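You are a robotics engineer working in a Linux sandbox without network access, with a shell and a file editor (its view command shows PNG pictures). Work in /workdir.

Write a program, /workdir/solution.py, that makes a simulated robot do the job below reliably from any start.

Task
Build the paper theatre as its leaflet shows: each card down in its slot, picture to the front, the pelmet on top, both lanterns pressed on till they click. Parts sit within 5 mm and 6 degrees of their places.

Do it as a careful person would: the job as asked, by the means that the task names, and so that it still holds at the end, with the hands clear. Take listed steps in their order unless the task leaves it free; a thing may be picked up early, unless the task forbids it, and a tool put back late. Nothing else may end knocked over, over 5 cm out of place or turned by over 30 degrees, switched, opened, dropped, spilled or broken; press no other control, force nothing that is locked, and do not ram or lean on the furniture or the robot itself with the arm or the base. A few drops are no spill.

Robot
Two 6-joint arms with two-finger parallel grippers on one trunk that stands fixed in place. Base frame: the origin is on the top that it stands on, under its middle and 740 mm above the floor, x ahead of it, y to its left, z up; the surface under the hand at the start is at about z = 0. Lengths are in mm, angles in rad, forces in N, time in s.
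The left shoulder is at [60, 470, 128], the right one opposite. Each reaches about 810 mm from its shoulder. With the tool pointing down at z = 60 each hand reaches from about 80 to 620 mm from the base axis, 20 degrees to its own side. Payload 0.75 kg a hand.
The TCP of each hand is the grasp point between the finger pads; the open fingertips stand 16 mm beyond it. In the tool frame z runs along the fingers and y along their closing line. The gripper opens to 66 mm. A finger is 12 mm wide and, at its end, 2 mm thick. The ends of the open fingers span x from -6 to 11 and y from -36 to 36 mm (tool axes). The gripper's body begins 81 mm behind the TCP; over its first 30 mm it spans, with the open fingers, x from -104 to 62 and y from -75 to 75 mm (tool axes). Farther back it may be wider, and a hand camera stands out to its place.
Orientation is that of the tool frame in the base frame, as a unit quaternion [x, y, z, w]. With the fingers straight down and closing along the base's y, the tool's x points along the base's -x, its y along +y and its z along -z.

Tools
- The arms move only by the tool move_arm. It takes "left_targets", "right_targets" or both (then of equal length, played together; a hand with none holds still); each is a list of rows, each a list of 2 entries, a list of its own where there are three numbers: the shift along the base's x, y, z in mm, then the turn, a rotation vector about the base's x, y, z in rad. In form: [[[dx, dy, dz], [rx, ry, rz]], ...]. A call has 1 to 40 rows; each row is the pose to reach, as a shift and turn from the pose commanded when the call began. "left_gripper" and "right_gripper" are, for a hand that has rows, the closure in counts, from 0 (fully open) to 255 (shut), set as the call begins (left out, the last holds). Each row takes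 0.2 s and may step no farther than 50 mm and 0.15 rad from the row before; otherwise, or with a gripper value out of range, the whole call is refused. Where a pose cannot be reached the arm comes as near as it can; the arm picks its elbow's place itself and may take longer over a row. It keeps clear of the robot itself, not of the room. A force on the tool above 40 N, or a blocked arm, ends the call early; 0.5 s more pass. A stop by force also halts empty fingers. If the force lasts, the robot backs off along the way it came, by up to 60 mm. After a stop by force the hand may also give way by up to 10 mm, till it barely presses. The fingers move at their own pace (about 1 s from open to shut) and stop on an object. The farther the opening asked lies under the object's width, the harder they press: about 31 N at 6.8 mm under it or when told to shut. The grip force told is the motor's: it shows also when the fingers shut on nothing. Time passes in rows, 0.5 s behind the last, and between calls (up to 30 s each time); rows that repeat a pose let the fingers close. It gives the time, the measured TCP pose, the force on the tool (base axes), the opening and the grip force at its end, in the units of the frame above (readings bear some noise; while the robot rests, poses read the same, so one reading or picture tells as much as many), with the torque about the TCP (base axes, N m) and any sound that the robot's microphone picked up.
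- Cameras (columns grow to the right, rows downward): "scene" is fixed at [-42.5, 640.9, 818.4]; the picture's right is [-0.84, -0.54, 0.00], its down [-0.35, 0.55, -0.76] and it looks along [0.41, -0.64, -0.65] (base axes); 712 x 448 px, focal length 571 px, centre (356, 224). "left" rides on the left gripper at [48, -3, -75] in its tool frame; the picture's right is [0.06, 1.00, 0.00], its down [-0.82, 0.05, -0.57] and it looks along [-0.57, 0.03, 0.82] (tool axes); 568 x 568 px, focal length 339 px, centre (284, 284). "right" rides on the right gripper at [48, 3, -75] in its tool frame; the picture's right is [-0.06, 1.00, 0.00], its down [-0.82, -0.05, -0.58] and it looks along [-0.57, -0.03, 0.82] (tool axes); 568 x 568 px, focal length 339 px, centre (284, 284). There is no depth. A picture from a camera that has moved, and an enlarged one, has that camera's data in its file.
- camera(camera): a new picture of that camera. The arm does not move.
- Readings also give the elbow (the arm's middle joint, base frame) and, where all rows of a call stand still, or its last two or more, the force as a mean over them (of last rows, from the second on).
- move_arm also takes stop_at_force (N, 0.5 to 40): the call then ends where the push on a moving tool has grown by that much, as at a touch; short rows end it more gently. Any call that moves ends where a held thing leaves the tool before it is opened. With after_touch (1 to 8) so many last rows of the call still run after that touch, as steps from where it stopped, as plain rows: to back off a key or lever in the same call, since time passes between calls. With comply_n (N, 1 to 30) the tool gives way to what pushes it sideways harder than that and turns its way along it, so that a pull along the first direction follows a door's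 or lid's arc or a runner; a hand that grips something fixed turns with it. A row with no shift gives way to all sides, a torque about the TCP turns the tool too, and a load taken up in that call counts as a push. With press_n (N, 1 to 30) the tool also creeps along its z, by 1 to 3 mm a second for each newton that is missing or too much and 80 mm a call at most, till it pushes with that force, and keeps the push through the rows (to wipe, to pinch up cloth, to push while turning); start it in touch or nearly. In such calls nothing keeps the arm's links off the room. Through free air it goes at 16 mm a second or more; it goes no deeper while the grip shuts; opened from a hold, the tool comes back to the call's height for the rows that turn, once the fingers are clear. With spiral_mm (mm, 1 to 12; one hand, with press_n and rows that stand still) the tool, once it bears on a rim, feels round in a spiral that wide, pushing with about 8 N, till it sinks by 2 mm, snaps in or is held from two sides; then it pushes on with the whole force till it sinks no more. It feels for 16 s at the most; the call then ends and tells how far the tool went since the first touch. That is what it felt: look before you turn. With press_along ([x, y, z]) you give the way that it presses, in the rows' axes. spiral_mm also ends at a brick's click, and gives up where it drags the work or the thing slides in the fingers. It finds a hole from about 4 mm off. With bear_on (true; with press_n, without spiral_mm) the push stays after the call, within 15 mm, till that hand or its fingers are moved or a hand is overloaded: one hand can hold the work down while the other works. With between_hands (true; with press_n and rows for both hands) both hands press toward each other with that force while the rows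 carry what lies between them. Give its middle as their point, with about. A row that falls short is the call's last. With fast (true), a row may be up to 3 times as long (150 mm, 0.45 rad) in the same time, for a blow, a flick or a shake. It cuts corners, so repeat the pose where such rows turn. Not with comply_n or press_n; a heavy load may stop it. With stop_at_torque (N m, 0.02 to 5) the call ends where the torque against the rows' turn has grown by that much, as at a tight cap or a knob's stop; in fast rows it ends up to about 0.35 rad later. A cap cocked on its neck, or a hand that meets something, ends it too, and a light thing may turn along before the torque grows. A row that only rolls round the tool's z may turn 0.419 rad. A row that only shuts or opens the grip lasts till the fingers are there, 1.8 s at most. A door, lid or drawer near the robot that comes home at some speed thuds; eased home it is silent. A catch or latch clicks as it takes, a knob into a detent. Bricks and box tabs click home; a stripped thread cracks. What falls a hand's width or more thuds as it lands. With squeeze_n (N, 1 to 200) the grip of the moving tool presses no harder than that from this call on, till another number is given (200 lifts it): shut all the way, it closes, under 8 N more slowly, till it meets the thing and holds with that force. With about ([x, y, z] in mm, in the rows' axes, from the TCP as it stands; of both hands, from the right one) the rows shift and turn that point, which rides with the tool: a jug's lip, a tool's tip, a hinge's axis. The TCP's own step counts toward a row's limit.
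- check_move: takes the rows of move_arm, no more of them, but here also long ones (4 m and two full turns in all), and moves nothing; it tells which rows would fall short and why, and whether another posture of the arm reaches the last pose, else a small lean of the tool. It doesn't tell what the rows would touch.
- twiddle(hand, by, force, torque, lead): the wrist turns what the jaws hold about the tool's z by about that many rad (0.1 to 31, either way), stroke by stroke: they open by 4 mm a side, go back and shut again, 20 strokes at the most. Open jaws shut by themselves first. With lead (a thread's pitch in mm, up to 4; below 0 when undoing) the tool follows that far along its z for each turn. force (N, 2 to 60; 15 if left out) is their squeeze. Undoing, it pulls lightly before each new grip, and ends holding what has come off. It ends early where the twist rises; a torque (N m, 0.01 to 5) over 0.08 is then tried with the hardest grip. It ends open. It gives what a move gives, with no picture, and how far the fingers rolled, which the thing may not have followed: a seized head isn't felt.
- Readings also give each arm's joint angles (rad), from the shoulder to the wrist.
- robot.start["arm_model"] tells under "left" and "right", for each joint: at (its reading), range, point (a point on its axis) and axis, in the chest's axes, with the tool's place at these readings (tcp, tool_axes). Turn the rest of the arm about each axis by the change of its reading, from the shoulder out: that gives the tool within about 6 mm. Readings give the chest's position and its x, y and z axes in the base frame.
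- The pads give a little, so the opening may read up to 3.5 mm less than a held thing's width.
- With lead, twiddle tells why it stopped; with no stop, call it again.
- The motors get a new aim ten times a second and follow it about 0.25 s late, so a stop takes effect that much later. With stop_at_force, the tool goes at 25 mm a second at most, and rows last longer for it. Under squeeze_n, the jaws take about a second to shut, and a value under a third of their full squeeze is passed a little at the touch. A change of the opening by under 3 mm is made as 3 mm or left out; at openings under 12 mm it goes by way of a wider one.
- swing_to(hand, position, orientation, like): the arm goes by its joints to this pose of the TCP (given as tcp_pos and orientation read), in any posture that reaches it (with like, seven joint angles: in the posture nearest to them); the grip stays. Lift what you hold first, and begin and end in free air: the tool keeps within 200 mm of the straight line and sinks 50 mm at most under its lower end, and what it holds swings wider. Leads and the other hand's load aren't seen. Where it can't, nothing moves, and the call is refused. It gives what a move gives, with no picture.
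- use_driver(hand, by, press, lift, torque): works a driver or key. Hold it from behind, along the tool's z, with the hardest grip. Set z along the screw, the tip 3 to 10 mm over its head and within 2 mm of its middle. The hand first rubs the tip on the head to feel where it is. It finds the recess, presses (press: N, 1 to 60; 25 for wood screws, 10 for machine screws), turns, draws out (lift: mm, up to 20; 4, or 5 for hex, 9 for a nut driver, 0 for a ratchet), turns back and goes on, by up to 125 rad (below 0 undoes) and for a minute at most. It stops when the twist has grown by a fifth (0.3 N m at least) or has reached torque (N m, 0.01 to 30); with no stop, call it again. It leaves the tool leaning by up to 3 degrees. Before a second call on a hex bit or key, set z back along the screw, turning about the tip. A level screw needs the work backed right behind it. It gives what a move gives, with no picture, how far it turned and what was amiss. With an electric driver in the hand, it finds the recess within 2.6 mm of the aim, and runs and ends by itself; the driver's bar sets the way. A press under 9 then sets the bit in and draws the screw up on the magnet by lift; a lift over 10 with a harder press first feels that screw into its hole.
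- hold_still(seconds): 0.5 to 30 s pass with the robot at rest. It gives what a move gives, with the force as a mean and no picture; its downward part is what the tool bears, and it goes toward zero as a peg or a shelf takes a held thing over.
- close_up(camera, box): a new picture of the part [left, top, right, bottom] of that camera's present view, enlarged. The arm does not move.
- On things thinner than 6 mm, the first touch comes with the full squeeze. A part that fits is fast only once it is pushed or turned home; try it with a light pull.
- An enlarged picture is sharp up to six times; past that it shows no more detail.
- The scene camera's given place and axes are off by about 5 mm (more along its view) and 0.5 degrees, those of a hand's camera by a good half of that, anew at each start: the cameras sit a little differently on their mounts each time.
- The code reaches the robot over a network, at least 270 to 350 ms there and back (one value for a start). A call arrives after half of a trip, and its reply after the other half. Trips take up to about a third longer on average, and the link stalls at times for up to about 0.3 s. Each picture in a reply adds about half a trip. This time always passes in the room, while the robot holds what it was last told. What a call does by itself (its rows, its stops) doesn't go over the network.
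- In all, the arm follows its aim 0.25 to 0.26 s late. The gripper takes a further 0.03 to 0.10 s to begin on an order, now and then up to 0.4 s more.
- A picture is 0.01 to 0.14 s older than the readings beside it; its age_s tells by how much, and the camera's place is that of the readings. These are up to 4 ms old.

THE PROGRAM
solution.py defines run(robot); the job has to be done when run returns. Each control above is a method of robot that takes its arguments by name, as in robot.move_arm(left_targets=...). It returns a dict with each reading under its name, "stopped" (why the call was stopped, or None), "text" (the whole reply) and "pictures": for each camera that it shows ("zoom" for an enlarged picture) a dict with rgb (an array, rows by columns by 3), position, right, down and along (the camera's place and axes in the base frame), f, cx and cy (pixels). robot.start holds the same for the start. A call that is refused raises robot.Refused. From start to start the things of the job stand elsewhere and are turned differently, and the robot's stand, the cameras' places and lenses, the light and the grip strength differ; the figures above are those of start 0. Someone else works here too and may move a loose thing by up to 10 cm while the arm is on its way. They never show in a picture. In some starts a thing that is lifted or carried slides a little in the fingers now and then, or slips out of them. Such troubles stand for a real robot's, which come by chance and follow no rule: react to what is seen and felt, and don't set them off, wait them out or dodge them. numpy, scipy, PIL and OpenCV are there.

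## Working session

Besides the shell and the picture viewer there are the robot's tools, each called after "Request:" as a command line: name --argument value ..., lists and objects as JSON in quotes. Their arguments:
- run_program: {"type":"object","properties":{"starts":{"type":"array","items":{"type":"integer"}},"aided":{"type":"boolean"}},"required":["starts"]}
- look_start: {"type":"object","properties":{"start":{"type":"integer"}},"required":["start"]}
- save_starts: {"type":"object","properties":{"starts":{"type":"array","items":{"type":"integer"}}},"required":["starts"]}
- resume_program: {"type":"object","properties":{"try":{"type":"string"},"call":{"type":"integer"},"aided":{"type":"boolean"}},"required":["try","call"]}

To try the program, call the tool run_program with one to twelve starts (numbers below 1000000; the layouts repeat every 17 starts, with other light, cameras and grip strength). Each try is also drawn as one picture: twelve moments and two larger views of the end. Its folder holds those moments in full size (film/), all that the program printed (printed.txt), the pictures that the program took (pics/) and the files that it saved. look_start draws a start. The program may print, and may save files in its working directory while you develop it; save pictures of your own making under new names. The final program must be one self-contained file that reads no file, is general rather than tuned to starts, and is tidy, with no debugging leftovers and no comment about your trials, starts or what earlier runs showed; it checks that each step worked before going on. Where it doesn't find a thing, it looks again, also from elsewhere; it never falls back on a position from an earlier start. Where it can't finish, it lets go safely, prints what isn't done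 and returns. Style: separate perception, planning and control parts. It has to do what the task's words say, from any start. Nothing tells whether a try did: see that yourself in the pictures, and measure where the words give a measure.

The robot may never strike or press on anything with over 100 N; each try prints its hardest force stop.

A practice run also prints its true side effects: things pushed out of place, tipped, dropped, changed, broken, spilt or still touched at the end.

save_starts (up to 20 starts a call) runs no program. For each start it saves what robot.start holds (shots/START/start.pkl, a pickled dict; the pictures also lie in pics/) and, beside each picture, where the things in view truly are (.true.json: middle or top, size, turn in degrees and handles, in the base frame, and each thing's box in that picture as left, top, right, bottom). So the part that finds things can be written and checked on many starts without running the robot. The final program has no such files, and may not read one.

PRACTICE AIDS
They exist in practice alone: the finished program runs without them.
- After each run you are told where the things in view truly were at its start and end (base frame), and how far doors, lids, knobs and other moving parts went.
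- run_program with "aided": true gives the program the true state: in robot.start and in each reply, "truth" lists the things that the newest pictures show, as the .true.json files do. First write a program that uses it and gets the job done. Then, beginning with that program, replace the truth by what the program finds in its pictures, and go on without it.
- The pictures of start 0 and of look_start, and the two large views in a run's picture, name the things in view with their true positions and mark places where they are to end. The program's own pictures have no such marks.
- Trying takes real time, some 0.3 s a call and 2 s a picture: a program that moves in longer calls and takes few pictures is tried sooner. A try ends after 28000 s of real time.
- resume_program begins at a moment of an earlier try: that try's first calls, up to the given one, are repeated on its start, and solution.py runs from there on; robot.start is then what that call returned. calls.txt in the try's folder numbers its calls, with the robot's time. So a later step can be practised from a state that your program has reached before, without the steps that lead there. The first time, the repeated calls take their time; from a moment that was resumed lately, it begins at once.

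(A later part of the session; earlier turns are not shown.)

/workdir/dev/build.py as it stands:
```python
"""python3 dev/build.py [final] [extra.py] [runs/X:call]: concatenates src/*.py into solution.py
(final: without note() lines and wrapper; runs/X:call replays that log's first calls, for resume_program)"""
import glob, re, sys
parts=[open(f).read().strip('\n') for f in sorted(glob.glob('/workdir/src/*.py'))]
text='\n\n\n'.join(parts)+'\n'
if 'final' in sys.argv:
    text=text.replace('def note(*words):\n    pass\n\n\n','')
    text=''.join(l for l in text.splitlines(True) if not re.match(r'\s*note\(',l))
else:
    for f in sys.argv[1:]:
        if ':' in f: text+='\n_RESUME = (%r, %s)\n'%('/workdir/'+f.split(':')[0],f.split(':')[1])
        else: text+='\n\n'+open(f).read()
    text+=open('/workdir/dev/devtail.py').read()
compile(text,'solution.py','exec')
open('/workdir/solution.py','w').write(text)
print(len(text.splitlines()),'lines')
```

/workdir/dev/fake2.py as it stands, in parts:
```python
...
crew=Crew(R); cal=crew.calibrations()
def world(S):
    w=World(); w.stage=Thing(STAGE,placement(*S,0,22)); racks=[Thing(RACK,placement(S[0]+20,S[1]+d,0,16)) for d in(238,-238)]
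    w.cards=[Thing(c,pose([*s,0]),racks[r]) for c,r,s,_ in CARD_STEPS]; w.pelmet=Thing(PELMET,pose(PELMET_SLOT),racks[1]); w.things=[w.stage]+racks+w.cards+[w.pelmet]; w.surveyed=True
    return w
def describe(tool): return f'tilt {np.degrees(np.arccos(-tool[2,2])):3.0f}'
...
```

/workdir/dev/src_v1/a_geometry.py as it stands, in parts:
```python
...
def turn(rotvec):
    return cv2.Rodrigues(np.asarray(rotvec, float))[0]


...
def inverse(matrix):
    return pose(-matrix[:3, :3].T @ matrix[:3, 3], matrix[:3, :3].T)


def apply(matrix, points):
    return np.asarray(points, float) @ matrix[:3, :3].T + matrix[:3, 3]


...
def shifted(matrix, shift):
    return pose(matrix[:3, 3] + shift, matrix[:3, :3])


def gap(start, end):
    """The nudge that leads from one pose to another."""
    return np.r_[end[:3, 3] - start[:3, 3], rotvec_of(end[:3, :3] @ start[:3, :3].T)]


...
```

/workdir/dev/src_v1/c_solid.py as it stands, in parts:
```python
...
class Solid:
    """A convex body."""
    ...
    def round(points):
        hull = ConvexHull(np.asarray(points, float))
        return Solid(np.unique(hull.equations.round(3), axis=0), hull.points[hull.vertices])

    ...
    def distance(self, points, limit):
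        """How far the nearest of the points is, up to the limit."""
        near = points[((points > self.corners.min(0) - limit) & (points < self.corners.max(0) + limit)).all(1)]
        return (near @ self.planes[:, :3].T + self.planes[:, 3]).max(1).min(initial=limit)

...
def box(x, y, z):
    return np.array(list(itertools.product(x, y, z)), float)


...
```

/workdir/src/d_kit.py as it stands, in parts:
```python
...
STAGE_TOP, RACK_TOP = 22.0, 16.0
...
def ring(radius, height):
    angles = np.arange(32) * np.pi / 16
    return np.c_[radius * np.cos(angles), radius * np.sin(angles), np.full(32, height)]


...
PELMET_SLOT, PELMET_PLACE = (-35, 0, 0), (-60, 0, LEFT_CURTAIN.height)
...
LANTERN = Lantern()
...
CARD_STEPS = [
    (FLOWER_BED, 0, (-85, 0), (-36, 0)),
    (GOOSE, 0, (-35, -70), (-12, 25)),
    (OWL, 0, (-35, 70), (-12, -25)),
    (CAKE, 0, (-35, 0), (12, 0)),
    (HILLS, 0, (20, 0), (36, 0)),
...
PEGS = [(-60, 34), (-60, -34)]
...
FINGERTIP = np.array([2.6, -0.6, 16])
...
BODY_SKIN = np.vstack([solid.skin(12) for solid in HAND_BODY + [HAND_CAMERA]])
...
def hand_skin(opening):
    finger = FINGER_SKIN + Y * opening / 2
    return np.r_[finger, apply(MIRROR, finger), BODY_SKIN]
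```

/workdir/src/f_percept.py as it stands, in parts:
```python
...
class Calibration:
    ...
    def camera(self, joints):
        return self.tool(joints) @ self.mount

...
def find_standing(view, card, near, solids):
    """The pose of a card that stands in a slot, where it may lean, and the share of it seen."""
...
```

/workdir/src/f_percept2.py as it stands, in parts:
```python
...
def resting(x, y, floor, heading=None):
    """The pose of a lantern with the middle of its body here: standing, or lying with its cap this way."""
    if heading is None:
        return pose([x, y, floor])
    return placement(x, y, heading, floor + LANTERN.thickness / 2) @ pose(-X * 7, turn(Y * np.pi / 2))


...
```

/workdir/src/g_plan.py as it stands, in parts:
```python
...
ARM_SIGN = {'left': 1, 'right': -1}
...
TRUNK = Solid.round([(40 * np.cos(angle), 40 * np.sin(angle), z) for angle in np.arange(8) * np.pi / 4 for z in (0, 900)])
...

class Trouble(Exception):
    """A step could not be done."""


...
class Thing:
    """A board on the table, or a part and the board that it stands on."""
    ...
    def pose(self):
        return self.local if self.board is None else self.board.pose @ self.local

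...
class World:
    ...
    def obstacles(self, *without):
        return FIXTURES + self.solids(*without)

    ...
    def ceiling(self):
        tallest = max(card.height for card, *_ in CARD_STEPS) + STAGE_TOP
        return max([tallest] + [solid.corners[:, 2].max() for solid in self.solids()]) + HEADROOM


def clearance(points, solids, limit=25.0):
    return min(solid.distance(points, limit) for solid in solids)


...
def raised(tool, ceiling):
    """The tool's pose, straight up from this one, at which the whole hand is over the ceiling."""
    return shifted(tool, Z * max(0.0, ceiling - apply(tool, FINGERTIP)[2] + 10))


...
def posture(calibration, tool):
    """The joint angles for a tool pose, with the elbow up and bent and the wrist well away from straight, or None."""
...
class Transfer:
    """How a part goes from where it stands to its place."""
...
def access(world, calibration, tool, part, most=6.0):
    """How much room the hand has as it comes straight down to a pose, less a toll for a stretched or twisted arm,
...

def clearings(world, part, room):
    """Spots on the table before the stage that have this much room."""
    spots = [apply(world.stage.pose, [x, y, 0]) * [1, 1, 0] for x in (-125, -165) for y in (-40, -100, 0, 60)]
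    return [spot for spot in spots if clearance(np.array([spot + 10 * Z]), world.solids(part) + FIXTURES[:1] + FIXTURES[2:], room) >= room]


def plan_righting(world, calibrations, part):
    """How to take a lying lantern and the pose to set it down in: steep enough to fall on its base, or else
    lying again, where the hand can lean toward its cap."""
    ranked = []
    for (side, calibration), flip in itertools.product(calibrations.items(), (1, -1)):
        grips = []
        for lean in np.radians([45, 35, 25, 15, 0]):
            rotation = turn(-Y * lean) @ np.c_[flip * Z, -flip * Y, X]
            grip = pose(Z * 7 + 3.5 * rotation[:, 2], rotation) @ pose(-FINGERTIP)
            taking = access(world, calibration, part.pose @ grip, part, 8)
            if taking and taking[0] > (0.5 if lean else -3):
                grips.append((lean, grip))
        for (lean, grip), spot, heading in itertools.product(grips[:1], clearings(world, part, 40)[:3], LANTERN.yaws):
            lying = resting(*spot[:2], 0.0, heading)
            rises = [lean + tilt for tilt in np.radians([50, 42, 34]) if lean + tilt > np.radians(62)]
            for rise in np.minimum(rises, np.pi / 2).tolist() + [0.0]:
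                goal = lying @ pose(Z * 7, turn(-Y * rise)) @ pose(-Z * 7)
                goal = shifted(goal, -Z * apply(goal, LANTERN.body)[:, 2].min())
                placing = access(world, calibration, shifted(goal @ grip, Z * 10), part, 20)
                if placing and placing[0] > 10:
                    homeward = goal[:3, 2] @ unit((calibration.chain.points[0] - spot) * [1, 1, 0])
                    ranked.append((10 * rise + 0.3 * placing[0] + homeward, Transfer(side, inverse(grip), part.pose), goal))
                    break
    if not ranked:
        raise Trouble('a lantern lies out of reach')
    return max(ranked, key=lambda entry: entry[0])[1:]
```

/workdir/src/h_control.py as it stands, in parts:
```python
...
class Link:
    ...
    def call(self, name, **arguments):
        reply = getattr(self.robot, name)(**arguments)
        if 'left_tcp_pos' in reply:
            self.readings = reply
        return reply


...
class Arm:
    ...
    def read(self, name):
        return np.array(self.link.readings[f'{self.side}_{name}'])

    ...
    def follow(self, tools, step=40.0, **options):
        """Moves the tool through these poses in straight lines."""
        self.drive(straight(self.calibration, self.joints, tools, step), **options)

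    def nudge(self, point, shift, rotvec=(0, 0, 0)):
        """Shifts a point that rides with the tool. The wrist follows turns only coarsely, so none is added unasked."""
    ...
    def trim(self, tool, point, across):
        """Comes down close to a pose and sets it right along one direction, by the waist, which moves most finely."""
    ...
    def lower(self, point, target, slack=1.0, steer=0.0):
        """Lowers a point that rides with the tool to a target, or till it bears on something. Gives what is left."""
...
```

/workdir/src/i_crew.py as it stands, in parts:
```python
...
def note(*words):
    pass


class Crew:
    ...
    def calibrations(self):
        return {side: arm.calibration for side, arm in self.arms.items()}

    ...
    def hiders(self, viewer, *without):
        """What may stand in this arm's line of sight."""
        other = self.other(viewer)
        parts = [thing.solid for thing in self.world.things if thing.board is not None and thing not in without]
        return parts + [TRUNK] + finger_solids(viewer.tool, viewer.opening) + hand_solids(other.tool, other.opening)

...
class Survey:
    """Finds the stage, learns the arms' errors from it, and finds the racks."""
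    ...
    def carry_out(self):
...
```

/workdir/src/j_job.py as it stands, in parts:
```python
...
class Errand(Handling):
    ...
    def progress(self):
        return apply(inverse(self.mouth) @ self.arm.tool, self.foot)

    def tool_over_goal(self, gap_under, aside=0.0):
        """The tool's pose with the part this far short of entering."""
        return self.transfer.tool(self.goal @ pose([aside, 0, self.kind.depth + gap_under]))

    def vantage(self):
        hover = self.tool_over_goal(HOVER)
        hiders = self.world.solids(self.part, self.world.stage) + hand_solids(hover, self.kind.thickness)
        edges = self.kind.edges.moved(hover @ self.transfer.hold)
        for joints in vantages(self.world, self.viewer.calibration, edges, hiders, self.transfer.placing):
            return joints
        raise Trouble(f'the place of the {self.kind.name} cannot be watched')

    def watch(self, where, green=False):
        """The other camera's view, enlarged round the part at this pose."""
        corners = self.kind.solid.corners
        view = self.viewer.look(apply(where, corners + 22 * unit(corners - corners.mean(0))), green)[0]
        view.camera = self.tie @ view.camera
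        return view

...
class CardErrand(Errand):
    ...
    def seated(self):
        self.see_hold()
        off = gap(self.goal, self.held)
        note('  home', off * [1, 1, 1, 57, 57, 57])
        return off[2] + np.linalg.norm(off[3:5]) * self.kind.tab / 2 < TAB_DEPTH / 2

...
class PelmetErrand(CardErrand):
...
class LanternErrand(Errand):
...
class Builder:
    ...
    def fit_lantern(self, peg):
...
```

```bash
cd /workdir && sed -i 's/rotation = turn(-Y \* lean)/rotation = turn(Y * lean)/' src/g_plan.py && timeout 560 python3 dev/fake2.py 2>&1 | grep -v "^    right room" | cut -c1-200; python3 - <<'E'
exec(open('/workdir/dev/fake2.py').read().split("if __name__")[0])
print(cal['right'].chain.limits.T)
E
```

```text
0 (299.0, -110.0) eye [-136.   72.  184.]
     right right [-0.99  0.14  0.  ] tilt  15 tilt  15 lean 90.0 [ 178. -204.    8.] [ 0.52 -0.44  2.72 -0.26  0.67  0.84] [ 1.18 -0.11  2.5  -0.07  0.5   0.2 ] 8 0.6
     right right [-0.5  -0.87  0.  ] tilt  15 tilt  15 lean 90.0 [ 178. -204.    8.] [ 1.18 -0.11  2.5  -0.07  0.5   0.2 ] [ 1.18 -0.11  2.5  -0.07  0.5   0.2 ] 1 1.2
     right right [-0.5  -0.87  0.  ] tilt  15 tilt  15 lean 90.0 [ 178. -204.    8.] [ 1.18 -0.11  2.5  -0.07  0.5   0.2 ] [ 1.18 -0.11  2.5  -0.07  0.5   0.2 ] 1 1.8
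    TROUBLE neither arm can take the lantern to its place
1 (299.0, -110.0) eye [-136.   72.  184.]
2 (299.0, -60.0) eye [-122.   -0.  146.]
     right right [ 0.36 -0.93  0.  ] tilt  45 tilt  45 lean 0.0 [ 174. -160.    0.] [ 0.35  0.02  2.54  1.06  0.95 -2.4 ] [ 1.69  0.28  2.25 -0.97  1.01 -0.74] 16 1.4
3 (249.0, -110.0) eye [-136.   72.  184.]
4 (249.0, -160.0) eye [-210.  112.  283.]
    TROUBLE a lantern lies out of reach
5 (249.0, -60.0) eye [-122.   -0.  146.]
6 (299.0, -160.0) eye [-231.   58.  283.]
7 (299.0, -60.0) eye [-122.   -0.  146.]
8 (299.0, -60.0) eye [-122.   -0.  146.]
9 (249.0, -110.0) eye [-136.   72.  184.]
    TROUBLE a lantern lies out of reach
10 (249.0, -60.0) eye [-122.   -0.  146.]
     right right [-0.86  0.52  0.  ] tilt  45 tilt  45 lean 0.0 [ 124. -160.    0.] [ 1.59 -0.    2.57 -0.71  1.17  2.62] [ 1.85  0.3   2.21 -0.87  1.1  -0.69] 32 1.6
11 (299.0, -110.0) eye [-136.   72.  184.]
     right right [ 0.07 -1.    0.  ] tilt  25 tilt  42 lean 23.0 [ 174. -207.    3.] [ 0.4  -0.19  2.56  0.65  0.72 -1.72] [ 1.3   0.49  1.8  -0.18  1.56 -0.21] 11 1.2
12 (299.0, -110.0) eye [-136.   72.  184.]
13 (249.0, -110.0) eye [-136.   72.  184.]
14 (299.0, -110.0) eye [-136.   72.  184.]
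     right right [-0.28  0.96  0.  ] tilt  45 tilt  45 lean 0.0 [ 174. -210.    0.] [ 1.14  0.24  2.19 -0.49  1.38  2.7 ] [ 1.3   0.53  1.77 -0.19  1.61 -0.2 ] 26 1.4
15 (299.0, -110.0) eye [-136.   72.  184.]
     right right [ 0.44 -0.9   0.  ] tilt  35 tilt  42 lean 13.0 [ 174. -208.    2.] [ 0.2  -0.07  2.53  0.72  1.   -2.32] [ 1.3   0.5   1.8  -0.18  1.56 -0.2 ] 16 1.4
[[-3.05 -1.82  0.03 -3.05 -1.83 -3.05]
 [ 3.05  1.22  3.11  3.05  2.2   3.05]]
```

```bash
cd /workdir && python3 - <<'E'
p='src/g_plan.py'; s=open(p).read()
s=s[:s.index('def plan_righting')]+'''def lying_grip(lean_deg, flip):
    """The tool's pose in the frame of a lying lantern, with the hand leaning toward its cap."""
    rotation = turn(Y * np.radians(lean_deg)) @ np.c_[flip * Z, -flip * Y, X]
    return pose(Z * 7 + 3.5 * rotation[:, 2], rotation) @ pose(-FINGERTIP)


def plan_righting(world, calibrations, part):
    """How to take a lying lantern and the pose to set it down in: steep enough to fall on its base, or else
    lying again, where the hand can lean toward its cap."""
    def room(side, tool, most):
        reached = access(world, calibrations[side], tool, part, most)
        return reached[0] if reached else -np.inf

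    grips = [(lean, side, lying_grip(lean, flip)) for lean in (45, 35, 25, 15, 0, -15) for side in calibrations for flip in (1, -1)]
    grips = [(lean, side, grip) for lean, side, grip in grips if room(side, part.pose @ grip, 8) > 0.5]
    ways = [(min(lean + tilt, 90), side, grip) for lean, side, grip in grips for tilt in (50, 42, 34) if lean + tilt > 62]
    ways += [(0, side, grip) for lean, side, grip in sorted(grips, key=lambda entry: abs(entry[0]))]
    for rise, side, grip in ways:
        ranked = []
        for spot, heading in itertools.product(clearings(world, part, 40)[:3], LANTERN.yaws):
            goal = resting(*spot[:2], 0.0, heading) @ pose(Z * 7, turn(-Y * np.radians(rise))) @ pose(-Z * 7)
            goal = shifted(goal, -Z * apply(goal, LANTERN.body)[:, 2].min())
            tools = [goal @ grip] if rise else [goal @ grip, goal @ lying_grip(42, -1)]
            ranked.append((min(room(side, shifted(tool, Z * 10), 20) for tool in tools), goal))
        merit, goal = max(ranked, key=lambda entry: entry[0], default=(0, None))
        if merit > 12:
            return Transfer(side, inverse(grip), part.pose), goal
    raise Trouble('a lantern lies out of reach')
'''
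open(p,'w').write(s)
E
timeout 560 python3 dev/fake2.py 2>&1 | grep -v "^    right room" | cut -c1-200; python3 - <<'E'
exec(open('/workdir/dev/fake2.py').read().split("if __name__")[0])
w=world((249,-160)); l=Thing(LANTERN,resting(188,-436,16,np.radians(177))); w.things.append(l); print(clearings(w,l,40))
for flip in(1,-1):
  for lean in(15,0,-15,-30):
    t=l.pose@lying_grip(lean,flip); a=access(w,cal['right'],t,l,8); print(flip,lean,posture(cal['right'],t),posture(cal['right'],raised(t,w.ceiling())),a and a[0],[round(s.distance(apply(t,hand_skin(28)),9)) for s in w.obstacles(l)])
E
```

```text
0 (299.0, -110.0) eye [-136.   72.  184.]
     right right [-0.99  0.14  0.  ] tilt   0 tilt   0 lean 90.0 [ 174. -217.    8.] [ 0.35 -0.28  2.57  0.    0.86  0.49] [1.15 0.02 2.32 0.   0.81 2.72] 22 0.9
     right left [0. 1. 0.] tilt  45 tilt  34 lean 11.0 [ 173. -109.    2.] [ 1.36  0.87  1.1   0.37  0.43 -0.49] [ 1.46  0.62  1.5  -0.47  0.52 -2.38] 24 2.0
1 (299.0, -110.0) eye [-136.   72.  184.]
2 (299.0, -60.0) eye [-122.   -0.  146.]
     right right [ 0.36 -0.93  0.  ] tilt  45 tilt  34 lean 11.0 [ 174. -159.    2.] [ 0.35  0.02  2.54  1.06  0.95 -2.4 ] [ 1.31  0.52  1.67 -0.14  1.53 -0.21] 16 1.0
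3 (249.0, -110.0) eye [-136.   72.  184.]
4 (249.0, -160.0) eye [-210.  112.  283.]
    TROUBLE a lantern lies out of reach
5 (249.0, -60.0) eye [-122.   -0.  146.]
6 (299.0, -160.0) eye [-231.   58.  283.]
7 (299.0, -60.0) eye [-122.   -0.  146.]
8 (299.0, -60.0) eye [-122.   -0.  146.]
9 (249.0, -110.0) eye [-136.   72.  184.]
    TROUBLE a lantern lies out of reach
10 (249.0, -60.0) eye [-122.   -0.  146.]
     right right [-0.86  0.52  0.  ] tilt  45 tilt  34 lean 11.0 [ 124. -159.    2.] [ 1.59 -0.    2.57 -0.71  1.17  2.62] [ 1.42  0.5   1.72 -0.08  1.52 -0.12] 23 0.9
11 (299.0, -110.0) eye [-136.   72.  184.]
     right right [ 0.07 -1.    0.  ] tilt  25 tilt  42 lean 23.0 [ 174. -207.    3.] [ 0.4  -0.19  2.56  0.65  0.72 -1.72] [ 1.3   0.49  1.8  -0.18  1.56 -0.21] 11 0.7
12 (299.0, -110.0) eye [-136.   72.  184.]
13 (249.0, -110.0) eye [-136.   72.  184.]
14 (299.0, -110.0) eye [-136.   72.  184.]
     right right [-0.28  0.96  0.  ] tilt  45 tilt  34 lean 11.0 [ 174. -149.    2.] [ 1.14  0.24  2.19 -0.49  1.38  2.7 ] [ 1.32  0.55  1.62 -0.14  1.55 -0.21] 26 1.0
15 (299.0, -110.0) eye [-136.   72.  184.]
     right right [ 0.44 -0.9   0.  ] tilt  35 tilt  42 lean 13.0 [ 174. -208.    2.] [ 0.2  -0.07  2.53  0.72  1.   -2.32] [ 1.3   0.5   1.8  -0.18  1.56 -0.2 ] 16 0.7
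[array([ 124., -200.,    0.]), array([ 124., -260.,    0.]), array([ 124., -160.,    0.]), array([ 124., -100.,    0.]), array([  84., -200.,    0.]), array([  84., -260.,    0.]), array([  84., -160.,    0.]), array([  84., -100.,    0.])]
1 15 [ 0.46 -0.81  2.9  -0.17  0.83  0.61] None None [9, 9, 9, 9, 9, -49, 9, 9, 3, 9, 9, 9, 9, 9, 9, 9, 9, 9, 9, 9, 9, 9]
1 0 [ 0.26 -0.55  2.76  0.    0.93  0.31] [ 0.26 -0.77  2.32  0.    1.59  0.31] -24.07892413145522 [9, 9, 9, 9, 9, -24, 9, 9, 4, 9, 9, 9, 9, 9, 9, 9, 9, 9, 9, 9, 9, 9]
1 -15 [ 0.17 -0.3   2.62  0.06  1.08  0.18] [ 0.17 -0.56  2.24  0.06  1.72  0.22] -0.12409974762564074 [9, 9, 9, 9, 9, 0, 9, 9, 3, 9, 9, 9, 9, 9, 9, 9, 9, 4, 9, 9, 9, 9]
1 -30 [ 0.12 -0.07  2.48  0.09  1.24  0.12] [ 0.12 -0.37  2.18  0.09  1.85  0.18] -1.2340987849157952 [9, 9, 9, 9, 9, 9, 9, 9, 3, 9, 9, 9, 9, 9, 4, -1, 9, 0, 9, 1, 9, 2]
-1 15 [ 0.48 -0.84  2.91 -0.18  0.85 -2.51] None None [9, 9, 9, 9, 9, -70, 9, 9, 3, 9, 9, 9, 9, 9, 9, 9, 9, 9, 9, 9, 9, 9]
-1 0 [ 0.26 -0.58  2.77 -0.    0.94 -2.83] [ 0.26 -0.79  2.33 -0.    1.6  -2.83] -37.065528455174004 [9, 9, 9, 9, 9, -36, 9, 9, 4, 9, 9, 9, 9, 9, 9, 9, 9, 9, 9, 9, 9, 9]
-1 -15 None [ 0.17 -0.58  2.25  0.06  1.73 -2.92] None [9, 9, 9, 9, 9, -17, 9, 9, 3, 9, 9, 9, 9, 9, 9, 9, 9, 9, 9, 9, 9, 9]
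-1 -30 None None None [9, 9, 9, 9, 9, 6, 9, 9, 2, 9, 9, 9, 9, 9, 8, 9, 9, 0, 9, 9, 9, 6]
```

```bash
cd /workdir && python3 - <<'E'
p='src/g_plan.py'; s=open(p).read()
a=s.index('TRUNK = '); b=s.index('class Trouble')
s=s[:a]+'''TRUNK = Solid.round(np.r_[ring(40, 0), ring(40, 900)][::4])
TABLE = Solid.round(box([-500, 1000], [-1000, 1000], [-50, 0]))
WALLS = [Solid.round(box([-500, 1000], [sign * 640, sign * 700], [0, 900])) for sign in (1, -1)]
ARM_BASES = [Solid.round(np.vstack(rings)[::4] + [60, sign * 470, 0]) for sign in (1, -1)
             for rings in ((ring(105, 0), ring(105, 10), ring(62, 82)), (ring(50, 82), ring(50, 160)))]
FIXTURES = [TRUNK, TABLE] + WALLS + ARM_BASES


'''+s[b:]
a=s.index('def clearings'); b=s.index('def lying_grip')
s=s[:a]+'''def clearings(world, part, room):
    """Spots on the table before the stage that have this much room."""
    spots = [apply(world.stage.pose, [x, y, -STAGE_TOP]) for x in (-125, -165) for y in (-40, -100, 0, 60, 150)]
    others = [solid for solid in world.obstacles(part) if solid is not TABLE]
    return [spot for spot in spots if clearance(np.array([spot + 10 * Z]), others, room) >= room]


'''+s[b:]
s=s[:s.index('def plan_righting')]+'''def plan_righting(world, calibrations, part):
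    """How to take a lying lantern and the pose to set it down in: steep enough to fall on its base, or else
    lying again, where the hand can lean toward its cap."""
    obstacles = world.obstacles(part)

    def ease(side, tool):
        """Above zero where the hand can come down to this pose."""
        if clearance(apply(tool, BODY_SKIN), obstacles) < 10:
            return -1.0
        reached = access(world, calibrations[side], shifted(tool, Z * 3), part, 3)
        return reached[0] - 0.3 / reached[1][0][4] if reached else -1.0

    sides = sorted(calibrations, key=lambda side: -ARM_SIGN[side] * part.pose[1, 3])
    grips = [(lean, side, lying_grip(lean, flip)) for side in sides for lean in (45, 35, 25, 15, 0, -15, -30) for flip in (1, -1)]
    grips = [(lean, side, grip) for lean, side, grip in grips if ease(side, part.pose @ grip) > 0]
    ways = [(min(lean + tilt, 90), side, grip) for lean, side, grip in grips for tilt in (50, 40) if lean + tilt > 62]
    ways += [(0, side, grip) for lean, side, grip in sorted(grips, key=lambda entry: abs(entry[0]))]
    for rise, side, grip in ways:
        ranked = []
        for spot, heading in itertools.product(clearings(world, part, 40)[:3], LANTERN.yaws):
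            goal = resting(*spot[:2], 0.0, heading) @ pose(Z * 7, turn(-Y * np.radians(rise))) @ pose(-Z * 7)
            goal = shifted(goal, -Z * apply(goal, LANTERN.body)[:, 2].min())
            tools = [goal @ grip] if rise else [goal @ grip, goal @ lying_grip(35, -1)]
            ranked.append((min(ease(side, tool) for tool in tools), goal))
        merit, goal = max(ranked, key=lambda entry: entry[0], default=(0, None))
        if merit > 0:
            return Transfer(side, inverse(grip), part.pose), goal
    raise Trouble('a lantern lies out of reach')
'''
open(p,'w').write(s)
E
timeout 560 python3 dev/fake2.py 2>&1 | grep -v "^    right room" | grep -B1 "^    " | grep -v '^--' | cut -c1-200
```

```text
0 (299.0, -110.0) eye [-122.   -0.  146.]
     right right [-0.99  0.14  0.  ] tilt  15 tilt  50 lean 25.0 [ 171. -110.    3.] [ 0.53 -0.46  2.74 -0.26  0.67 -2.28] [ 1.7   0.41  2.05 -1.    1.12  2.37] 41 0.3
2 (299.0, -60.0) eye [-122.   -0.  146.]
     right right [ 0.36 -0.93  0.  ] tilt  35 tilt  40 lean 15.0 [173. -98.   2.] [ 0.47 -0.06  2.52  0.88  0.83 -2.12] [ 1.48  0.68  1.43 -0.38  1.63 -0.52] 11 0.4
4 (249.0, -160.0) eye [-108.   57.  146.]
     right right [-1.    0.05  0.  ] tilt   0 tilt   0 lean 90.0 [ 131. -160.    8.] [ 0.26 -0.55  2.76  0.    0.93  0.31] [1.36 0.11 2.18 0.   0.85 1.36] 12 0.5
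     right right [-1.  0.  0.] tilt  45 tilt  40 lean 5.0 [ 124. -199.    1.] [ 1.84  0.28  2.21 -0.87  1.1   2.43] [ 1.42  0.47  1.83 -0.1   1.54 -0.12] 22 1.0
9 (249.0, -110.0) eye [-119.   30.  146.]
     right right [-0.12 -0.99  0.  ] tilt  15 tilt  15 lean 90.0 [ 130. -106.    8.] [ 0.31 -0.6   2.81  0.32  0.85 -1.34] [ 1.52  0.17  2.12 -0.33  0.73  1.23] 21 0.7
     right right [-0.87 -0.5   0.  ] tilt  45 tilt  40 lean 5.0 [ 124. -209.    1.] [ 1.79  0.22  2.32 -1.25  0.79  2.28] [ 1.41  0.45  1.87 -0.1   1.52 -0.12] 19 1.2
10 (249.0, -60.0) eye [-122.   -0.  146.]
     right right [-0.86  0.52  0.  ] tilt  45 tilt  40 lean 5.0 [ 123. -160.    1.] [ 1.59 -0.    2.57 -0.71  1.17  2.62] [ 1.81  0.25  2.22 -0.81  1.04 -0.78] 32 0.4
11 (299.0, -110.0) eye [-122.   -0.  146.]
     right right [ 0.07 -1.    0.  ] tilt   0 tilt   0 lean 90.0 [ 181. -110.    8.] [ 0.74 -0.1   2.39 -0.    0.86 -0.9 ] [1.26 0.28 1.94 0.   0.93 1.26] 21 0.8
     right right [-1.  0.  0.] tilt  45 tilt  40 lean 5.0 [ 174. -209.    1.] [ 1.67  0.37  2.05 -0.94  1.06  2.29] [ 1.29  0.47  1.82 -0.18  1.53 -0.21] 21 1.3
14 (299.0, -110.0) eye [-122.   -0.  146.]
     right right [-0.28  0.96  0.  ] tilt  45 tilt  40 lean 5.0 [ 174. -209.    1.] [ 1.14  0.24  2.19 -0.49  1.38  2.7 ] [ 1.29  0.47  1.82 -0.18  1.53 -0.21] 27 0.5
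15 (299.0, -110.0) eye [-122.   -0.  146.]
     right right [ 0.44 -0.9   0.  ] tilt  15 tilt  50 lean 25.0 [ 171. -110.    3.] [ 0.48 -0.19  2.51  0.36  0.84  1.35] [ 1.7   0.41  2.05 -1.    1.12  2.37] 13 0.4
```

```bash
cd /workdir
cat > dev/x3.py <<'E'
def _zoom(e, point, r=22):
    e.viewer.look(point + box([-r, r], [-r, r], [-r, r]) * 0.7)

def _lantern_enter(self, attempt):
    arm, mouth, foot = self.arm, self.mouth, self.foot
    first = self.place[1, 3] > 0
    for dx, dy in ((0, 0), (1.5, 0), (0, 1.5), (-1.5, 0), (0, -1.5), (0, 0) if first else (1.8, 1.8)):
        off = mouth[:3, :3] @ [dx, dy, 0]
        arm.trim(shifted(self.tool_over_goal(4), off), foot, mouth[:3, 0])
        before = self.progress()
        arm.lower(foot, apply(mouth, -Z * 6) + off, slack=0.8, steer=0.4)
        note('PEG', dx, dy, before, self.progress())
        _zoom(self, mouth[:3, 3])
        if (dx, dy) in ((0, -1.5),) or True: last = (dx, dy)
        if (dx, dy) == (1.8, 1.8) or ((dx, dy) == (0, 0) and 'again' in locals()): break
        again = True
        arm.follow([shifted(arm.tool, Z * 16)], step=8, free=False, rest=1)
    for force in (12, 20, 30):
        opts = dict(spiral_mm=4) if not first and force == 12 else {}
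        r = arm.link.call('move_arm', **{f'{arm.side}_targets': [[[0, 0, 0], [0, 0, 0]]] * 12}, press_n=force, press_along=[0, 0, -1], **opts)
        arm.aim = arm.joints
        note('PRESS', force, opts, self.progress(), arm.miss(self.tool_over_goal(0), foot)[3:] * 57, arm.read('contact_force'), r['stopped'], {k: v for k, v in r.items() if 'sound' in k}, r['text'][-260:].replace('\n', ' | '))
        _zoom(self, mouth[:3, 3])
        if 'click' in r['text']: break
    return True
LanternErrand.enter = _lantern_enter
LanternErrand.check = lambda self: _zoom(self, self.mouth[:3, 3])

def _pelmet_enter(self, attempt):
    arm, mouth, foot = self.arm, self.mouth, self.foot
    def tool(x, z, tilt): return self.transfer.tool(mouth @ pose([x, 0, z], turn(-Y * np.radians(tilt))) @ pose(Z * 12))
    def look():
        for y in (75, -75): _zoom(self, apply(mouth, [0, y, 0]), 30)
    tilt = (0, 8, 14, 8, 5, 14, 8)[attempt]
    leans = [gap(c.pose, find_standing(self.watch(c.pose), c.kind, c.pose, self.crew.hiders(self.viewer, c))[0])[4] * 57 for c in self.world.cards[-2:]]
    x0 = -3.4 if tilt else 0
    arm.trim(tool(x0, 4, tilt), foot, mouth[:3, 0])
    note('AT', tilt, 'leans', np.array(leans), self.progress(), arm.miss(tool(x0, 4, tilt), foot)[3:] * 57)
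    arm.lower(foot, apply(mouth, [x0, 0, -4]), slack=0.7, steer=0.3)
    look()
    if tilt:
        for k in range(8):
            if self.progress()[0] > 4.5: break
            arm.nudge(foot, mouth[:3, :3] @ [2.0, -0.4 * self.progress()[1], -0.3]); note('    drag', self.progress(), arm.read('contact_force'))
        look()
        for k in range(3):
            miss = arm.miss(tool(0, 0, 0), foot)
            arm.nudge(foot, miss[:3] * [0.6, 0.5, 0], miss[3:] * [0, 1 / (3 - k), 0]); note('    untilt', self.progress(), miss[3:] * 57)
        look()
    arm.lower(foot, apply(mouth, -Z * 11.5), steer=0.5)
    ok = self.seated(); note('PELMET', tilt, ok, self.progress())
    look()
    return ok and attempt >= 4
PelmetErrand.enter = _pelmet_enter

def _build(self):
    Survey(self.crew).carry_out()
    try:
        for peg in PEGS: self.fit_lantern(peg)
    except Trouble as t:
        note('TROUBLE', t); print(t)
        for arm in self.crew.arms.values(): arm.grip(40); self.crew.rise(arm)
    for part, (_, _, _, slot) in list(zip(self.world.cards, CARD_STEPS))[-2:]:
        CardErrand(self.crew, part, pose([*slot, 0])).carry_out()
    PelmetErrand(self.crew, self.world.pelmet, pose(PELMET_PLACE)).carry_out()
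Builder.build = _build
E
python3 dev/build.py dev/x3.py && python3 - <<'E'
exec(open('/workdir/dev/fake2.py').read().split("if __name__")[0])
for S in ((299,-160),(249,-60),(249,-160),(299,-60)):
    w=world(S); crew.world=w; print(S)
    for peg in PEGS: w.things.append(Thing(LANTERN,pose([*peg,0]),w.stage))
    for part,place in list(zip(w.cards,[(*s[3],0) for s in CARD_STEPS]))+[(w.pelmet,PELMET_PLACE)]:
        try:
            e=CardErrand(crew,part,pose(place)); t=e.transfer; c=cal[t.side]; v=e.vantage(); eye=e.viewer.calibration.camera(v)[:3,3]-e.goal[:3,3]
            print(f'   {part.kind.name:14s}',t.side,describe(t.tool(t.start)),t.height,'room',np.array([access(w,c,t.tool(x),part,10)[0] for x in(t.start,e.goal)]),'eye',eye.round())
        except Trouble as x: print(x)
        part.board,part.local=w.stage,pose(place)
E
```

```text
1911 lines
(299, -160)
   flower bed     right tilt  16 77.0 room [4.69 5.45] eye [-235.  346.  194.]
   goose          right tilt   8 77.0 room [9.81 9.86] eye [-186.  167.  210.]
   owl            right tilt  40 118.4 room [9.33 9.64] eye [-179.   94.  268.]
   cake           right tilt  24 113.7 room [9.48 2.22] eye [-220.  116.  325.]
   hills          right tilt  24 124.5 room [5.6  9.74] eye [-196.   49.  266.]
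   fir tree       right tilt   0 144.5 room [9.74 9.88] eye [-256.  230.  205.]
   fir tree       right tilt   0 175.8 room [9.69 9.85] eye [-186.  166.  234.]
   blossom tree   right tilt   0 155.8 room [9.78 6.66] eye [-256.  230.  201.]
   blossom tree   right tilt   0 155.8 room [9.69 7.02] eye [-186.  166.  230.]
   night sky      right tilt  48 155.8 room [9.78 9.65] eye [-198.  104.  165.]
   left curtain   right tilt   0 174.0 room [9.73 9.91] eye [-186.  159.  245.]
   right curtain  right tilt   0 178.0 room [9.77 9.87] eye [-119.  330.  216.]
   pelmet         right tilt   0 178.0 room [7.75 9.9 ] eye [-161.  231.  139.]
(249, -60)
   flower bed     left tilt  16 77.0 room [5.49 5.51] eye [-167. -149.  116.]
   goose          left tilt  16 77.0 room [9.87 9.91] eye [-208. -186.  154.]
   owl            left tilt  24 118.4 room [9.74 8.92] eye [-221. -117.  213.]
   cake           left tilt  16 113.7 room [9.84 6.02] eye [-242.  -60.  325.]
   hills          left tilt   8 124.5 room [9.82 9.79] eye [-177.  -93.  177.]
   fir tree       right tilt   0 144.5 room [9.82 9.54] eye [-221.  117.  234.]
   fir tree       right tilt   0 175.8 room [9.75 9.9 ] eye [-170.  250.  400.]
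   blossom tree   right tilt   8 155.8 room [9.83 5.22] eye [-221.  117.  230.]
   blossom tree   right tilt   0 155.8 room [9.77 7.07] eye [-173.  254.  269.]
   night sky      left tilt  24 155.8 room [9.75 9.87] eye [-195.  -48.  209.]
   left curtain   right tilt  16 174.0 room [9.74 9.94] eye [-186.  159.  245.]
   right curtain  right tilt   0 178.0 room [9.83 9.93] eye [-210.  317.  329.]
   pelmet         right tilt   0 178.0 room [7.84 9.94] eye [-161.  231.  139.]
(249, -160)
   flower bed     right tilt  16 77.0 room [5.24 5.48] eye [-235.  346.  194.]
   goose          right tilt   0 77.0 room [9.56 9.9 ] eye [-173.  255.  249.]
   owl            right tilt  40 118.4 room [9.87 9.65] eye [-151.  134.  268.]
   cake           right tilt  16 113.7 room [9.07 4.58] eye [-141.  206.  218.]
   hills          right tilt  24 124.5 room [5.72 9.75] eye [-179.   94.  266.]
   fir tree       right tilt   0 144.5 room [9.75 9.9 ] eye [-193.  284.  205.]
   fir tree       right tilt   0 175.8 room [9.69 9.87] eye [-170.  250.  400.]
   blossom tree   right tilt   0 155.8 room [9.8  6.68] eye [-279.  250.  314.]
   blossom tree   right tilt   0 155.8 room [9.69 7.04] eye [-97. 261. 175.]
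   night sky      right tilt  40 155.8 room [9.82 9.71] eye [-151.  134.  298.]
   left curtain   right tilt   0 174.0 room [9.74 9.94] eye [-173.  247.  284.]
   right curtain  right tilt   0 178.0 room [9.78 9.9 ] eye [-104.  291.  411.]
   pelmet         right tilt   0 178.0 room [7.77 9.92] eye [-101.  261.  139.]
(299, -60)
   flower bed     left tilt  16 77.0 room [5.45 4.9 ] eye [-167. -149.  116.]
   goose          left tilt  16 77.0 room [9.85 9.48] eye [-247. -130.  154.]
   owl            left tilt  24 118.4 room [9.72 8.23] eye [-243.  -60.  213.]
   cake           left tilt  24 113.7 room [9.77 4.9 ] eye [-242.  -60.  325.]
   hills          left tilt  24 124.5 room [9.73 9.85] eye [-243.  -60.  211.]
   fir tree       right tilt   8 144.5 room [9.77 9.68] eye [-198.  104.  156.]
   fir tree       right tilt   0 175.8 room [9.74 9.88] eye [-186.  166.  234.]
   blossom tree   right tilt  16 155.8 room [9.78 3.45] eye [-221.  117.  230.]
   blossom tree   right tilt   0 155.8 room [9.76 7.05] eye [-186.  166.  230.]
   night sky      left tilt  24 155.8 room [9.74 9.85] eye [-249.   -0.  350.]
   left curtain   right tilt  16 174.0 room [9.73 9.91] eye [-221.  109.  245.]
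   right curtain  right tilt   0 178.0 room [9.81 9.9 ] eye [-173.  262.  284.]
   pelmet         right tilt   0 178.0 room [7.82 9.92] eye [-212.  186.  139.]
```

Request:
run_program --starts '[1,4,14,15]'

```text
start 1: the program ran to its end; ended at 443 s after 228 calls; force stops 1, the hardest at 44 N; side effects: none; picture: runs/023_start1/film.png
truly, at the start (base frame, mm): flower bed card middle [234.0, 128.0, 21.0], turned -90.0 degrees; goose card middle [284.0, 58.0, 37.0], turned -90.0 degrees; owl card middle [284.0, 198.0, 40.0], turned -90.0 degrees; cake card middle [284.0, 128.0, 45.0], turned -90.0 degrees; hills card middle [339.0, 128.0, 37.0], turned -90.0 degrees; night sky card middle [406.0, 128.0, 69.0], turned -90.0 degrees; blossom tree card middle [338.0, -278.0, 57.0], turned -90.0 degrees; blossom tree card middle [341.0, -418.0, 57.0], turned -90.0 degrees; fir tree card middle [338.0, -348.0, 60.0], turned -90.0 degrees; fir tree card middle [403.0, -423.0, 60.0], turned -90.0 degrees; curtain card middle [402.0, -350.0, 71.0], turned -90.0 degrees; curtain card middle [406.0, -265.0, 71.0], turned -90.0 degrees; red pelmet middle [284.0, -348.0, 25.0], turned -90.0 degrees; yellow lantern middle [234.0, -327.0, 27.0], turned -102.0 degrees; yellow lantern middle [250.0, -391.0, 27.0], turned -97.0 degrees; theatre stage middle [299.0, -110.0, 15.0], turned -90.0 degrees
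truly, at the end (base frame, mm): flower bed card middle [234.0, 128.0, 21.0], turned -90.0 degrees; goose card middle [284.0, 58.0, 37.0], turned -90.0 degrees; owl card middle [284.0, 198.0, 40.0], turned -90.0 degrees; cake card middle [284.0, 128.0, 45.0], turned -90.0 degrees; hills card middle [339.0, 128.0, 37.0], turned -90.0 degrees; night sky card middle [406.0, 128.0, 69.0], turned -90.0 degrees; blossom tree card middle [338.0, -278.0, 57.0], turned -90.0 degrees; blossom tree card middle [341.0, -418.0, 57.0], turned -90.0 degrees; fir tree card middle [338.0, -348.0, 60.0], turned -90.0 degrees; fir tree card middle [403.0, -423.0, 60.0], turned -90.0 degrees; curtain card middle [238.0, -38.0, 77.0], turned -89.0 degrees; curtain card middle [406.0, -265.0, 71.0], turned -90.0 degrees; red pelmet middle [284.0, -348.0, 25.0], turned -90.0 degrees; yellow lantern middle [238.0, -79.0, 33.0], turned -35.0 degrees; yellow lantern middle [243.0, -136.0, 33.0], turned -21.0 degrees; theatre stage middle [299.0, -112.0, 15.0], turned -90.0 degrees
recent call last):
  File "solution.py", line 1903, in run
    _run(recorder)
    ~~~~^^^^^^^^^^
  File "solution.py", line 1766, in run
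    Builder(robot).build()
    ~~~~~~~~~~~~~~~~~~~~^^
  File "solution.py", line 1832, in _build
    CardErrand(self.crew, part, pose([*slot, 0])).carry_out()
    ~~~~~~~~~~~~~~~~~~~~~~~~~~~~~~~~~~~~~~~~~~~~~~~~~~~~~~~^^
  File "solution.py", line 1620, in carry_out
    self.fetch()
    ~~~~~~~~~~^^
  File "solution.py", line 1611, in fetch
    self.take()
    ~~~~~~~~~^^
  File "solution.py", line 1499, in take
    raise Mishap(f'something is in the way of taking the {self.kind.name}')
<run_path>.Mishap: something is in the way of taking the right curtain

start 4: the program ran to its end; ended at 18 s after 6 calls; force stops 0; side effects: none; picture: runs/023_start4/film.png
truly, at the start (base frame, mm): flower bed card middle [184.0, 78.0, 21.0], turned -90.0 degrees; goose card middle [234.0, 8.0, 37.0], turned -90.0 degrees; owl card middle [234.0, 148.0, 40.0], turned -90.0 degrees; cake card middle [234.0, 78.0, 45.0], turned -90.0 degrees; hills card middle [289.0, 78.0, 37.0], turned -90.0 degrees; night sky card middle [356.0, 78.0, 69.0], turned -90.0 degrees; blossom tree card middle [288.0, -328.0, 57.0], turned -90.0 degrees; blossom tree card middle [291.0, -468.0, 57.0], turned -90.0 degrees; fir tree card middle [288.0, -398.0, 60.0], turned -90.0 degrees; fir tree card middle [353.0, -473.0, 60.0], turned -90.0 degrees; curtain card middle [352.0, -400.0, 71.0], turned -90.0 degrees; curtain card middle [356.0, -315.0, 71.0], turned -90.0 degrees; red pelmet middle [234.0, -398.0, 25.0], turned -90.0 degrees; yellow lantern middle [187.0, -350.0, 27.0], turned -111.0 degrees; yellow lantern middle [188.0, -436.0, 24.0], turned 177.0 degrees; album leaflet middle [563.0, 500.0, 133.0], turned -90.0 degrees
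truly, at the end (base frame, mm): flower bed card middle [184.0, 78.0, 21.0], turned -90.0 degrees; goose card middle [234.0, 8.0, 37.0], turned -90.0 degrees; owl card middle [234.0, 148.0, 40.0], turned -90.0 degrees; cake card middle [234.0, 78.0, 45.0], turned -90.0 degrees; hills card middle [289.0, 78.0, 37.0], turned -90.0 degrees; night sky card middle [356.0, 78.0, 69.0], turned -90.0 degrees; blossom tree card middle [288.0, -328.0, 57.0], turned -90.0 degrees; blossom tree card middle [291.0, -468.0, 57.0], turned -90.0 degrees; fir tree card middle [288.0, -398.0, 60.0], turned -90.0 degrees; fir tree card middle [353.0, -473.0, 60.0], turned -90.0 degrees; curtain card middle [352.0, -400.0, 71.0], turned -90.0 degrees; curtain card middle [356.0, -315.0, 71.0], turned -90.0 degrees; red pelmet middle [234.0, -398.0, 25.0], turned -90.0 degrees; yellow lantern middle [187.0, -350.0, 27.0], turned -111.0 degrees; yellow lantern middle [188.0, -436.0, 24.0], turned 177.0 degrees; spacer strip middle [312.0, 500.0, 15.0], turned -90.0 degrees
 (most recent call last):
  File "solution.py", line 1903, in run
    _run(recorder)
    ~~~~^^^^^^^^^^
  File "solution.py", line 1766, in run
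    Builder(robot).build()
    ~~~~~~~~~~~~~~~~~~~~^^
  File "solution.py", line 1825, in _build
    Survey(self.crew).carry_out()
    ~~~~~~~~~~~~~~~~~~~~~~~~~~~^^
  File "solution.py", line 1440, in carry_out
    stage = self.calibrate(right, self.discover_stage())
  File "solution.py", line 1404, in calibrate
    self.crew.travel(arm, goal)
    ~~~~~~~~~~~~~~~~^^^^^^^^^^^
  File "solution.py", line 1381, in travel
    raise Trouble(f'the {arm.side} arm did not get where it was sent')
<run_path>.Trouble: the right arm did not get where it was sent

start 14: the program ran to its end; ended at 401 s after 172 calls; force stops 0; side effects: none; picture: runs/023_start14/film.png
truly, at the start (base frame, mm): flower bed card middle [234.0, 128.0, 21.0], turned -90.0 degrees; goose card middle [284.0, 58.0, 37.0], turned -90.0 degrees; owl card middle [284.0, 198.0, 40.0], turned -90.0 degrees; cake card middle [284.0, 128.0, 45.0], turned -90.0 degrees; hills card middle [339.0, 128.0, 37.0], turned -90.0 degrees; night sky card middle [406.0, 128.0, 69.0], turned -90.0 degrees; blossom tree card middle [337.0, -278.0, 57.0], turned -90.0 degrees; blossom tree card middle [341.0, -418.0, 57.0], turned -90.0 degrees; fir tree card middle [337.0, -348.0, 60.0], turned -90.0 degrees; fir tree card middle [402.0, -423.0, 60.0], turned -90.0 degrees; curtain card middle [402.0, -351.0, 71.0], turned -90.0 degrees; curtain card middle [406.0, -265.0, 71.0], turned -90.0 degrees; red pelmet middle [284.0, -348.0, 25.0], turned -90.0 degrees; yellow lantern middle [236.0, -318.0, 24.0], turned 106.0 degrees; yellow lantern middle [243.0, -383.0, 27.0], turned -85.0 degrees; spacer strip middle [362.0, 450.0, 15.0], turned -90.0 degrees
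truly, at the end (base frame, mm): flower bed card middle [234.0, 128.0, 21.0], turned -90.0 degrees; goose card middle [284.0, 58.0, 37.0], turned -90.0 degrees; owl card middle [284.0, 198.0, 40.0], turned -90.0 degrees; cake card middle [284.0, 128.0, 45.0], turned -90.0 degrees; hills card middle [339.0, 128.0, 37.0], turned -90.0 degrees; night sky card middle [406.0, 128.0, 69.0], turned -90.0 degrees; blossom tree card middle [337.0, -278.0, 57.0], turned -90.0 degrees; blossom tree card middle [341.0, -418.0, 57.0], turned -90.0 degrees; fir tree card middle [337.0, -348.0, 60.0], turned -90.0 degrees; fir tree card middle [402.0, -423.0, 60.0], turned -90.0 degrees; curtain card middle [402.0, -351.0, 71.0], turned -90.0 degrees; curtain card middle [406.0, -265.0, 71.0], turned -90.0 degrees; red pelmet middle [284.0, -348.0, 25.0], turned -90.0 degrees; yellow lantern middle [236.0, -318.0, 24.0], turned 106.0 degrees; yellow lantern middle [240.0, -75.0, 34.0], turned -3.0 degrees; theatre stage middle [300.0, -109.0, 15.0], turned -90.0 degrees
a lantern cannot be taken
 recent call last):
  File "solution.py", line 1903, in run
    _run(recorder)
    ~~~~^^^^^^^^^^
  File "solution.py", line 1766, in run
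    Builder(robot).build()
    ~~~~~~~~~~~~~~~~~~~~^^
  File "solution.py", line 1832, in _build
    CardErrand(self.crew, part, pose([*slot, 0])).carry_out()
    ~~~~~~~~~~~~~~~~~~~~~~~~~~~~~~~~~~~~~~~~~~~~~~~~~~~~~~~^^
  File "solution.py", line 1620, in carry_out
    self.fetch()
    ~~~~~~~~~~^^
  File "solution.py", line 1611, in fetch
    self.take()
    ~~~~~~~~~^^
  File "solution.py", line 1499, in take
    raise Mishap(f'something is in the way of taking the {self.kind.name}')
<run_path>.Mishap: something is in the way of taking the left curtain

start 15: the program ran to its end; ended at 566 s after 225 calls; force stops 0; side effects: none; picture: runs/023_start15/film.png
truly, at the start (base frame, mm): flower bed card middle [234.0, 128.0, 21.0], turned -90.0 degrees; goose card middle [284.0, 58.0, 37.0], turned -90.0 degrees; owl card middle [284.0, 198.0, 40.0], turned -90.0 degrees; cake card middle [284.0, 128.0, 45.0], turned -90.0 degrees; hills card middle [339.0, 128.0, 37.0], turned -90.0 degrees; night sky card middle [406.0, 128.0, 69.0], turned -90.0 degrees; blossom tree card middle [337.0, -278.0, 57.0], turned -90.0 degrees; blossom tree card middle [341.0, -418.0, 57.0], turned -90.0 degrees; fir tree card middle [337.0, -348.0, 60.0], turned -90.0 degrees; fir tree card middle [402.0, -423.0, 60.0], turned -90.0 degrees; curtain card middle [402.0, -351.0, 71.0], turned -90.0 degrees; curtain card middle [406.0, -265.0, 71.0], turned -90.0 degrees; red pelmet middle [284.0, -348.0, 25.0], turned -90.0 degrees; yellow lantern middle [231.0, -317.0, 24.0], turned -64.0 degrees; yellow lantern middle [243.0, -381.0, 27.0], turned -114.0 degrees; theatre stage middle [299.0, -110.0, 15.0], turned -90.0 degrees
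truly, at the end (base frame, mm): flower bed card middle [234.0, 128.0, 21.0], turned -90.0 degrees; goose card middle [284.0, 58.0, 37.0], turned -90.0 degrees; owl card middle [284.0, 198.0, 40.0], turned -90.0 degrees; cake card middle [284.0, 128.0, 45.0], turned -90.0 degrees; hills card middle [339.0, 128.0, 37.0], turned -90.0 degrees; night sky card middle [406.0, 128.0, 69.0], turned -90.0 degrees; blossom tree card middle [337.0, -278.0, 57.0], turned -90.0 degrees; blossom tree card middle [341.0, -418.0, 57.0], turned -90.0 degrees; fir tree card middle [337.0, -348.0, 60.0], turned -90.0 degrees; fir tree card middle [402.0, -423.0, 60.0], turned -90.0 degrees; curtain card middle [402.0, -351.0, 71.0], turned -90.0 degrees; curtain card middle [406.0, -265.0, 71.0], turned -90.0 degrees; red pelmet middle [284.0, -348.0, 25.0], turned -90.0 degrees; yellow lantern middle [173.0, -110.0, 8.0], turned 91.0 degrees; yellow lantern middle [239.0, -77.0, 34.0], turned -66.0 degrees; theatre leaflet middle [545.0, -150.0, 133.0], turned -92.0 degrees
a lantern cannot be taken
 recent call last):
  File "solution.py", line 1903, in run
    _run(recorder)
    ~~~~^^^^^^^^^^
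  File "solution.py", line 1766, in run
    Builder(robot).build()
    ~~~~~~~~~~~~~~~~~~~~^^
  File "solution.py", line 1832, in _build
    CardErrand(self.crew, part, pose([*slot, 0])).carry_out()
    ~~~~~~~~~~~~~~~~~~~~~~~~~~~~~~~~~~~~~~~~~~~~~~~~~~~~~~~^^
  File "solution.py", line 1620, in carry_out
    self.fetch()
    ~~~~~~~~~~^^
  File "solution.py", line 1611, in fetch
    self.take()
    ~~~~~~~~~^^
  File "solution.py", line 1499, in take
    raise Mishap(f'something is in the way of taking the {self.kind.name}')
<run_path>.Mishap: something is in the way of taking the left curtain
```

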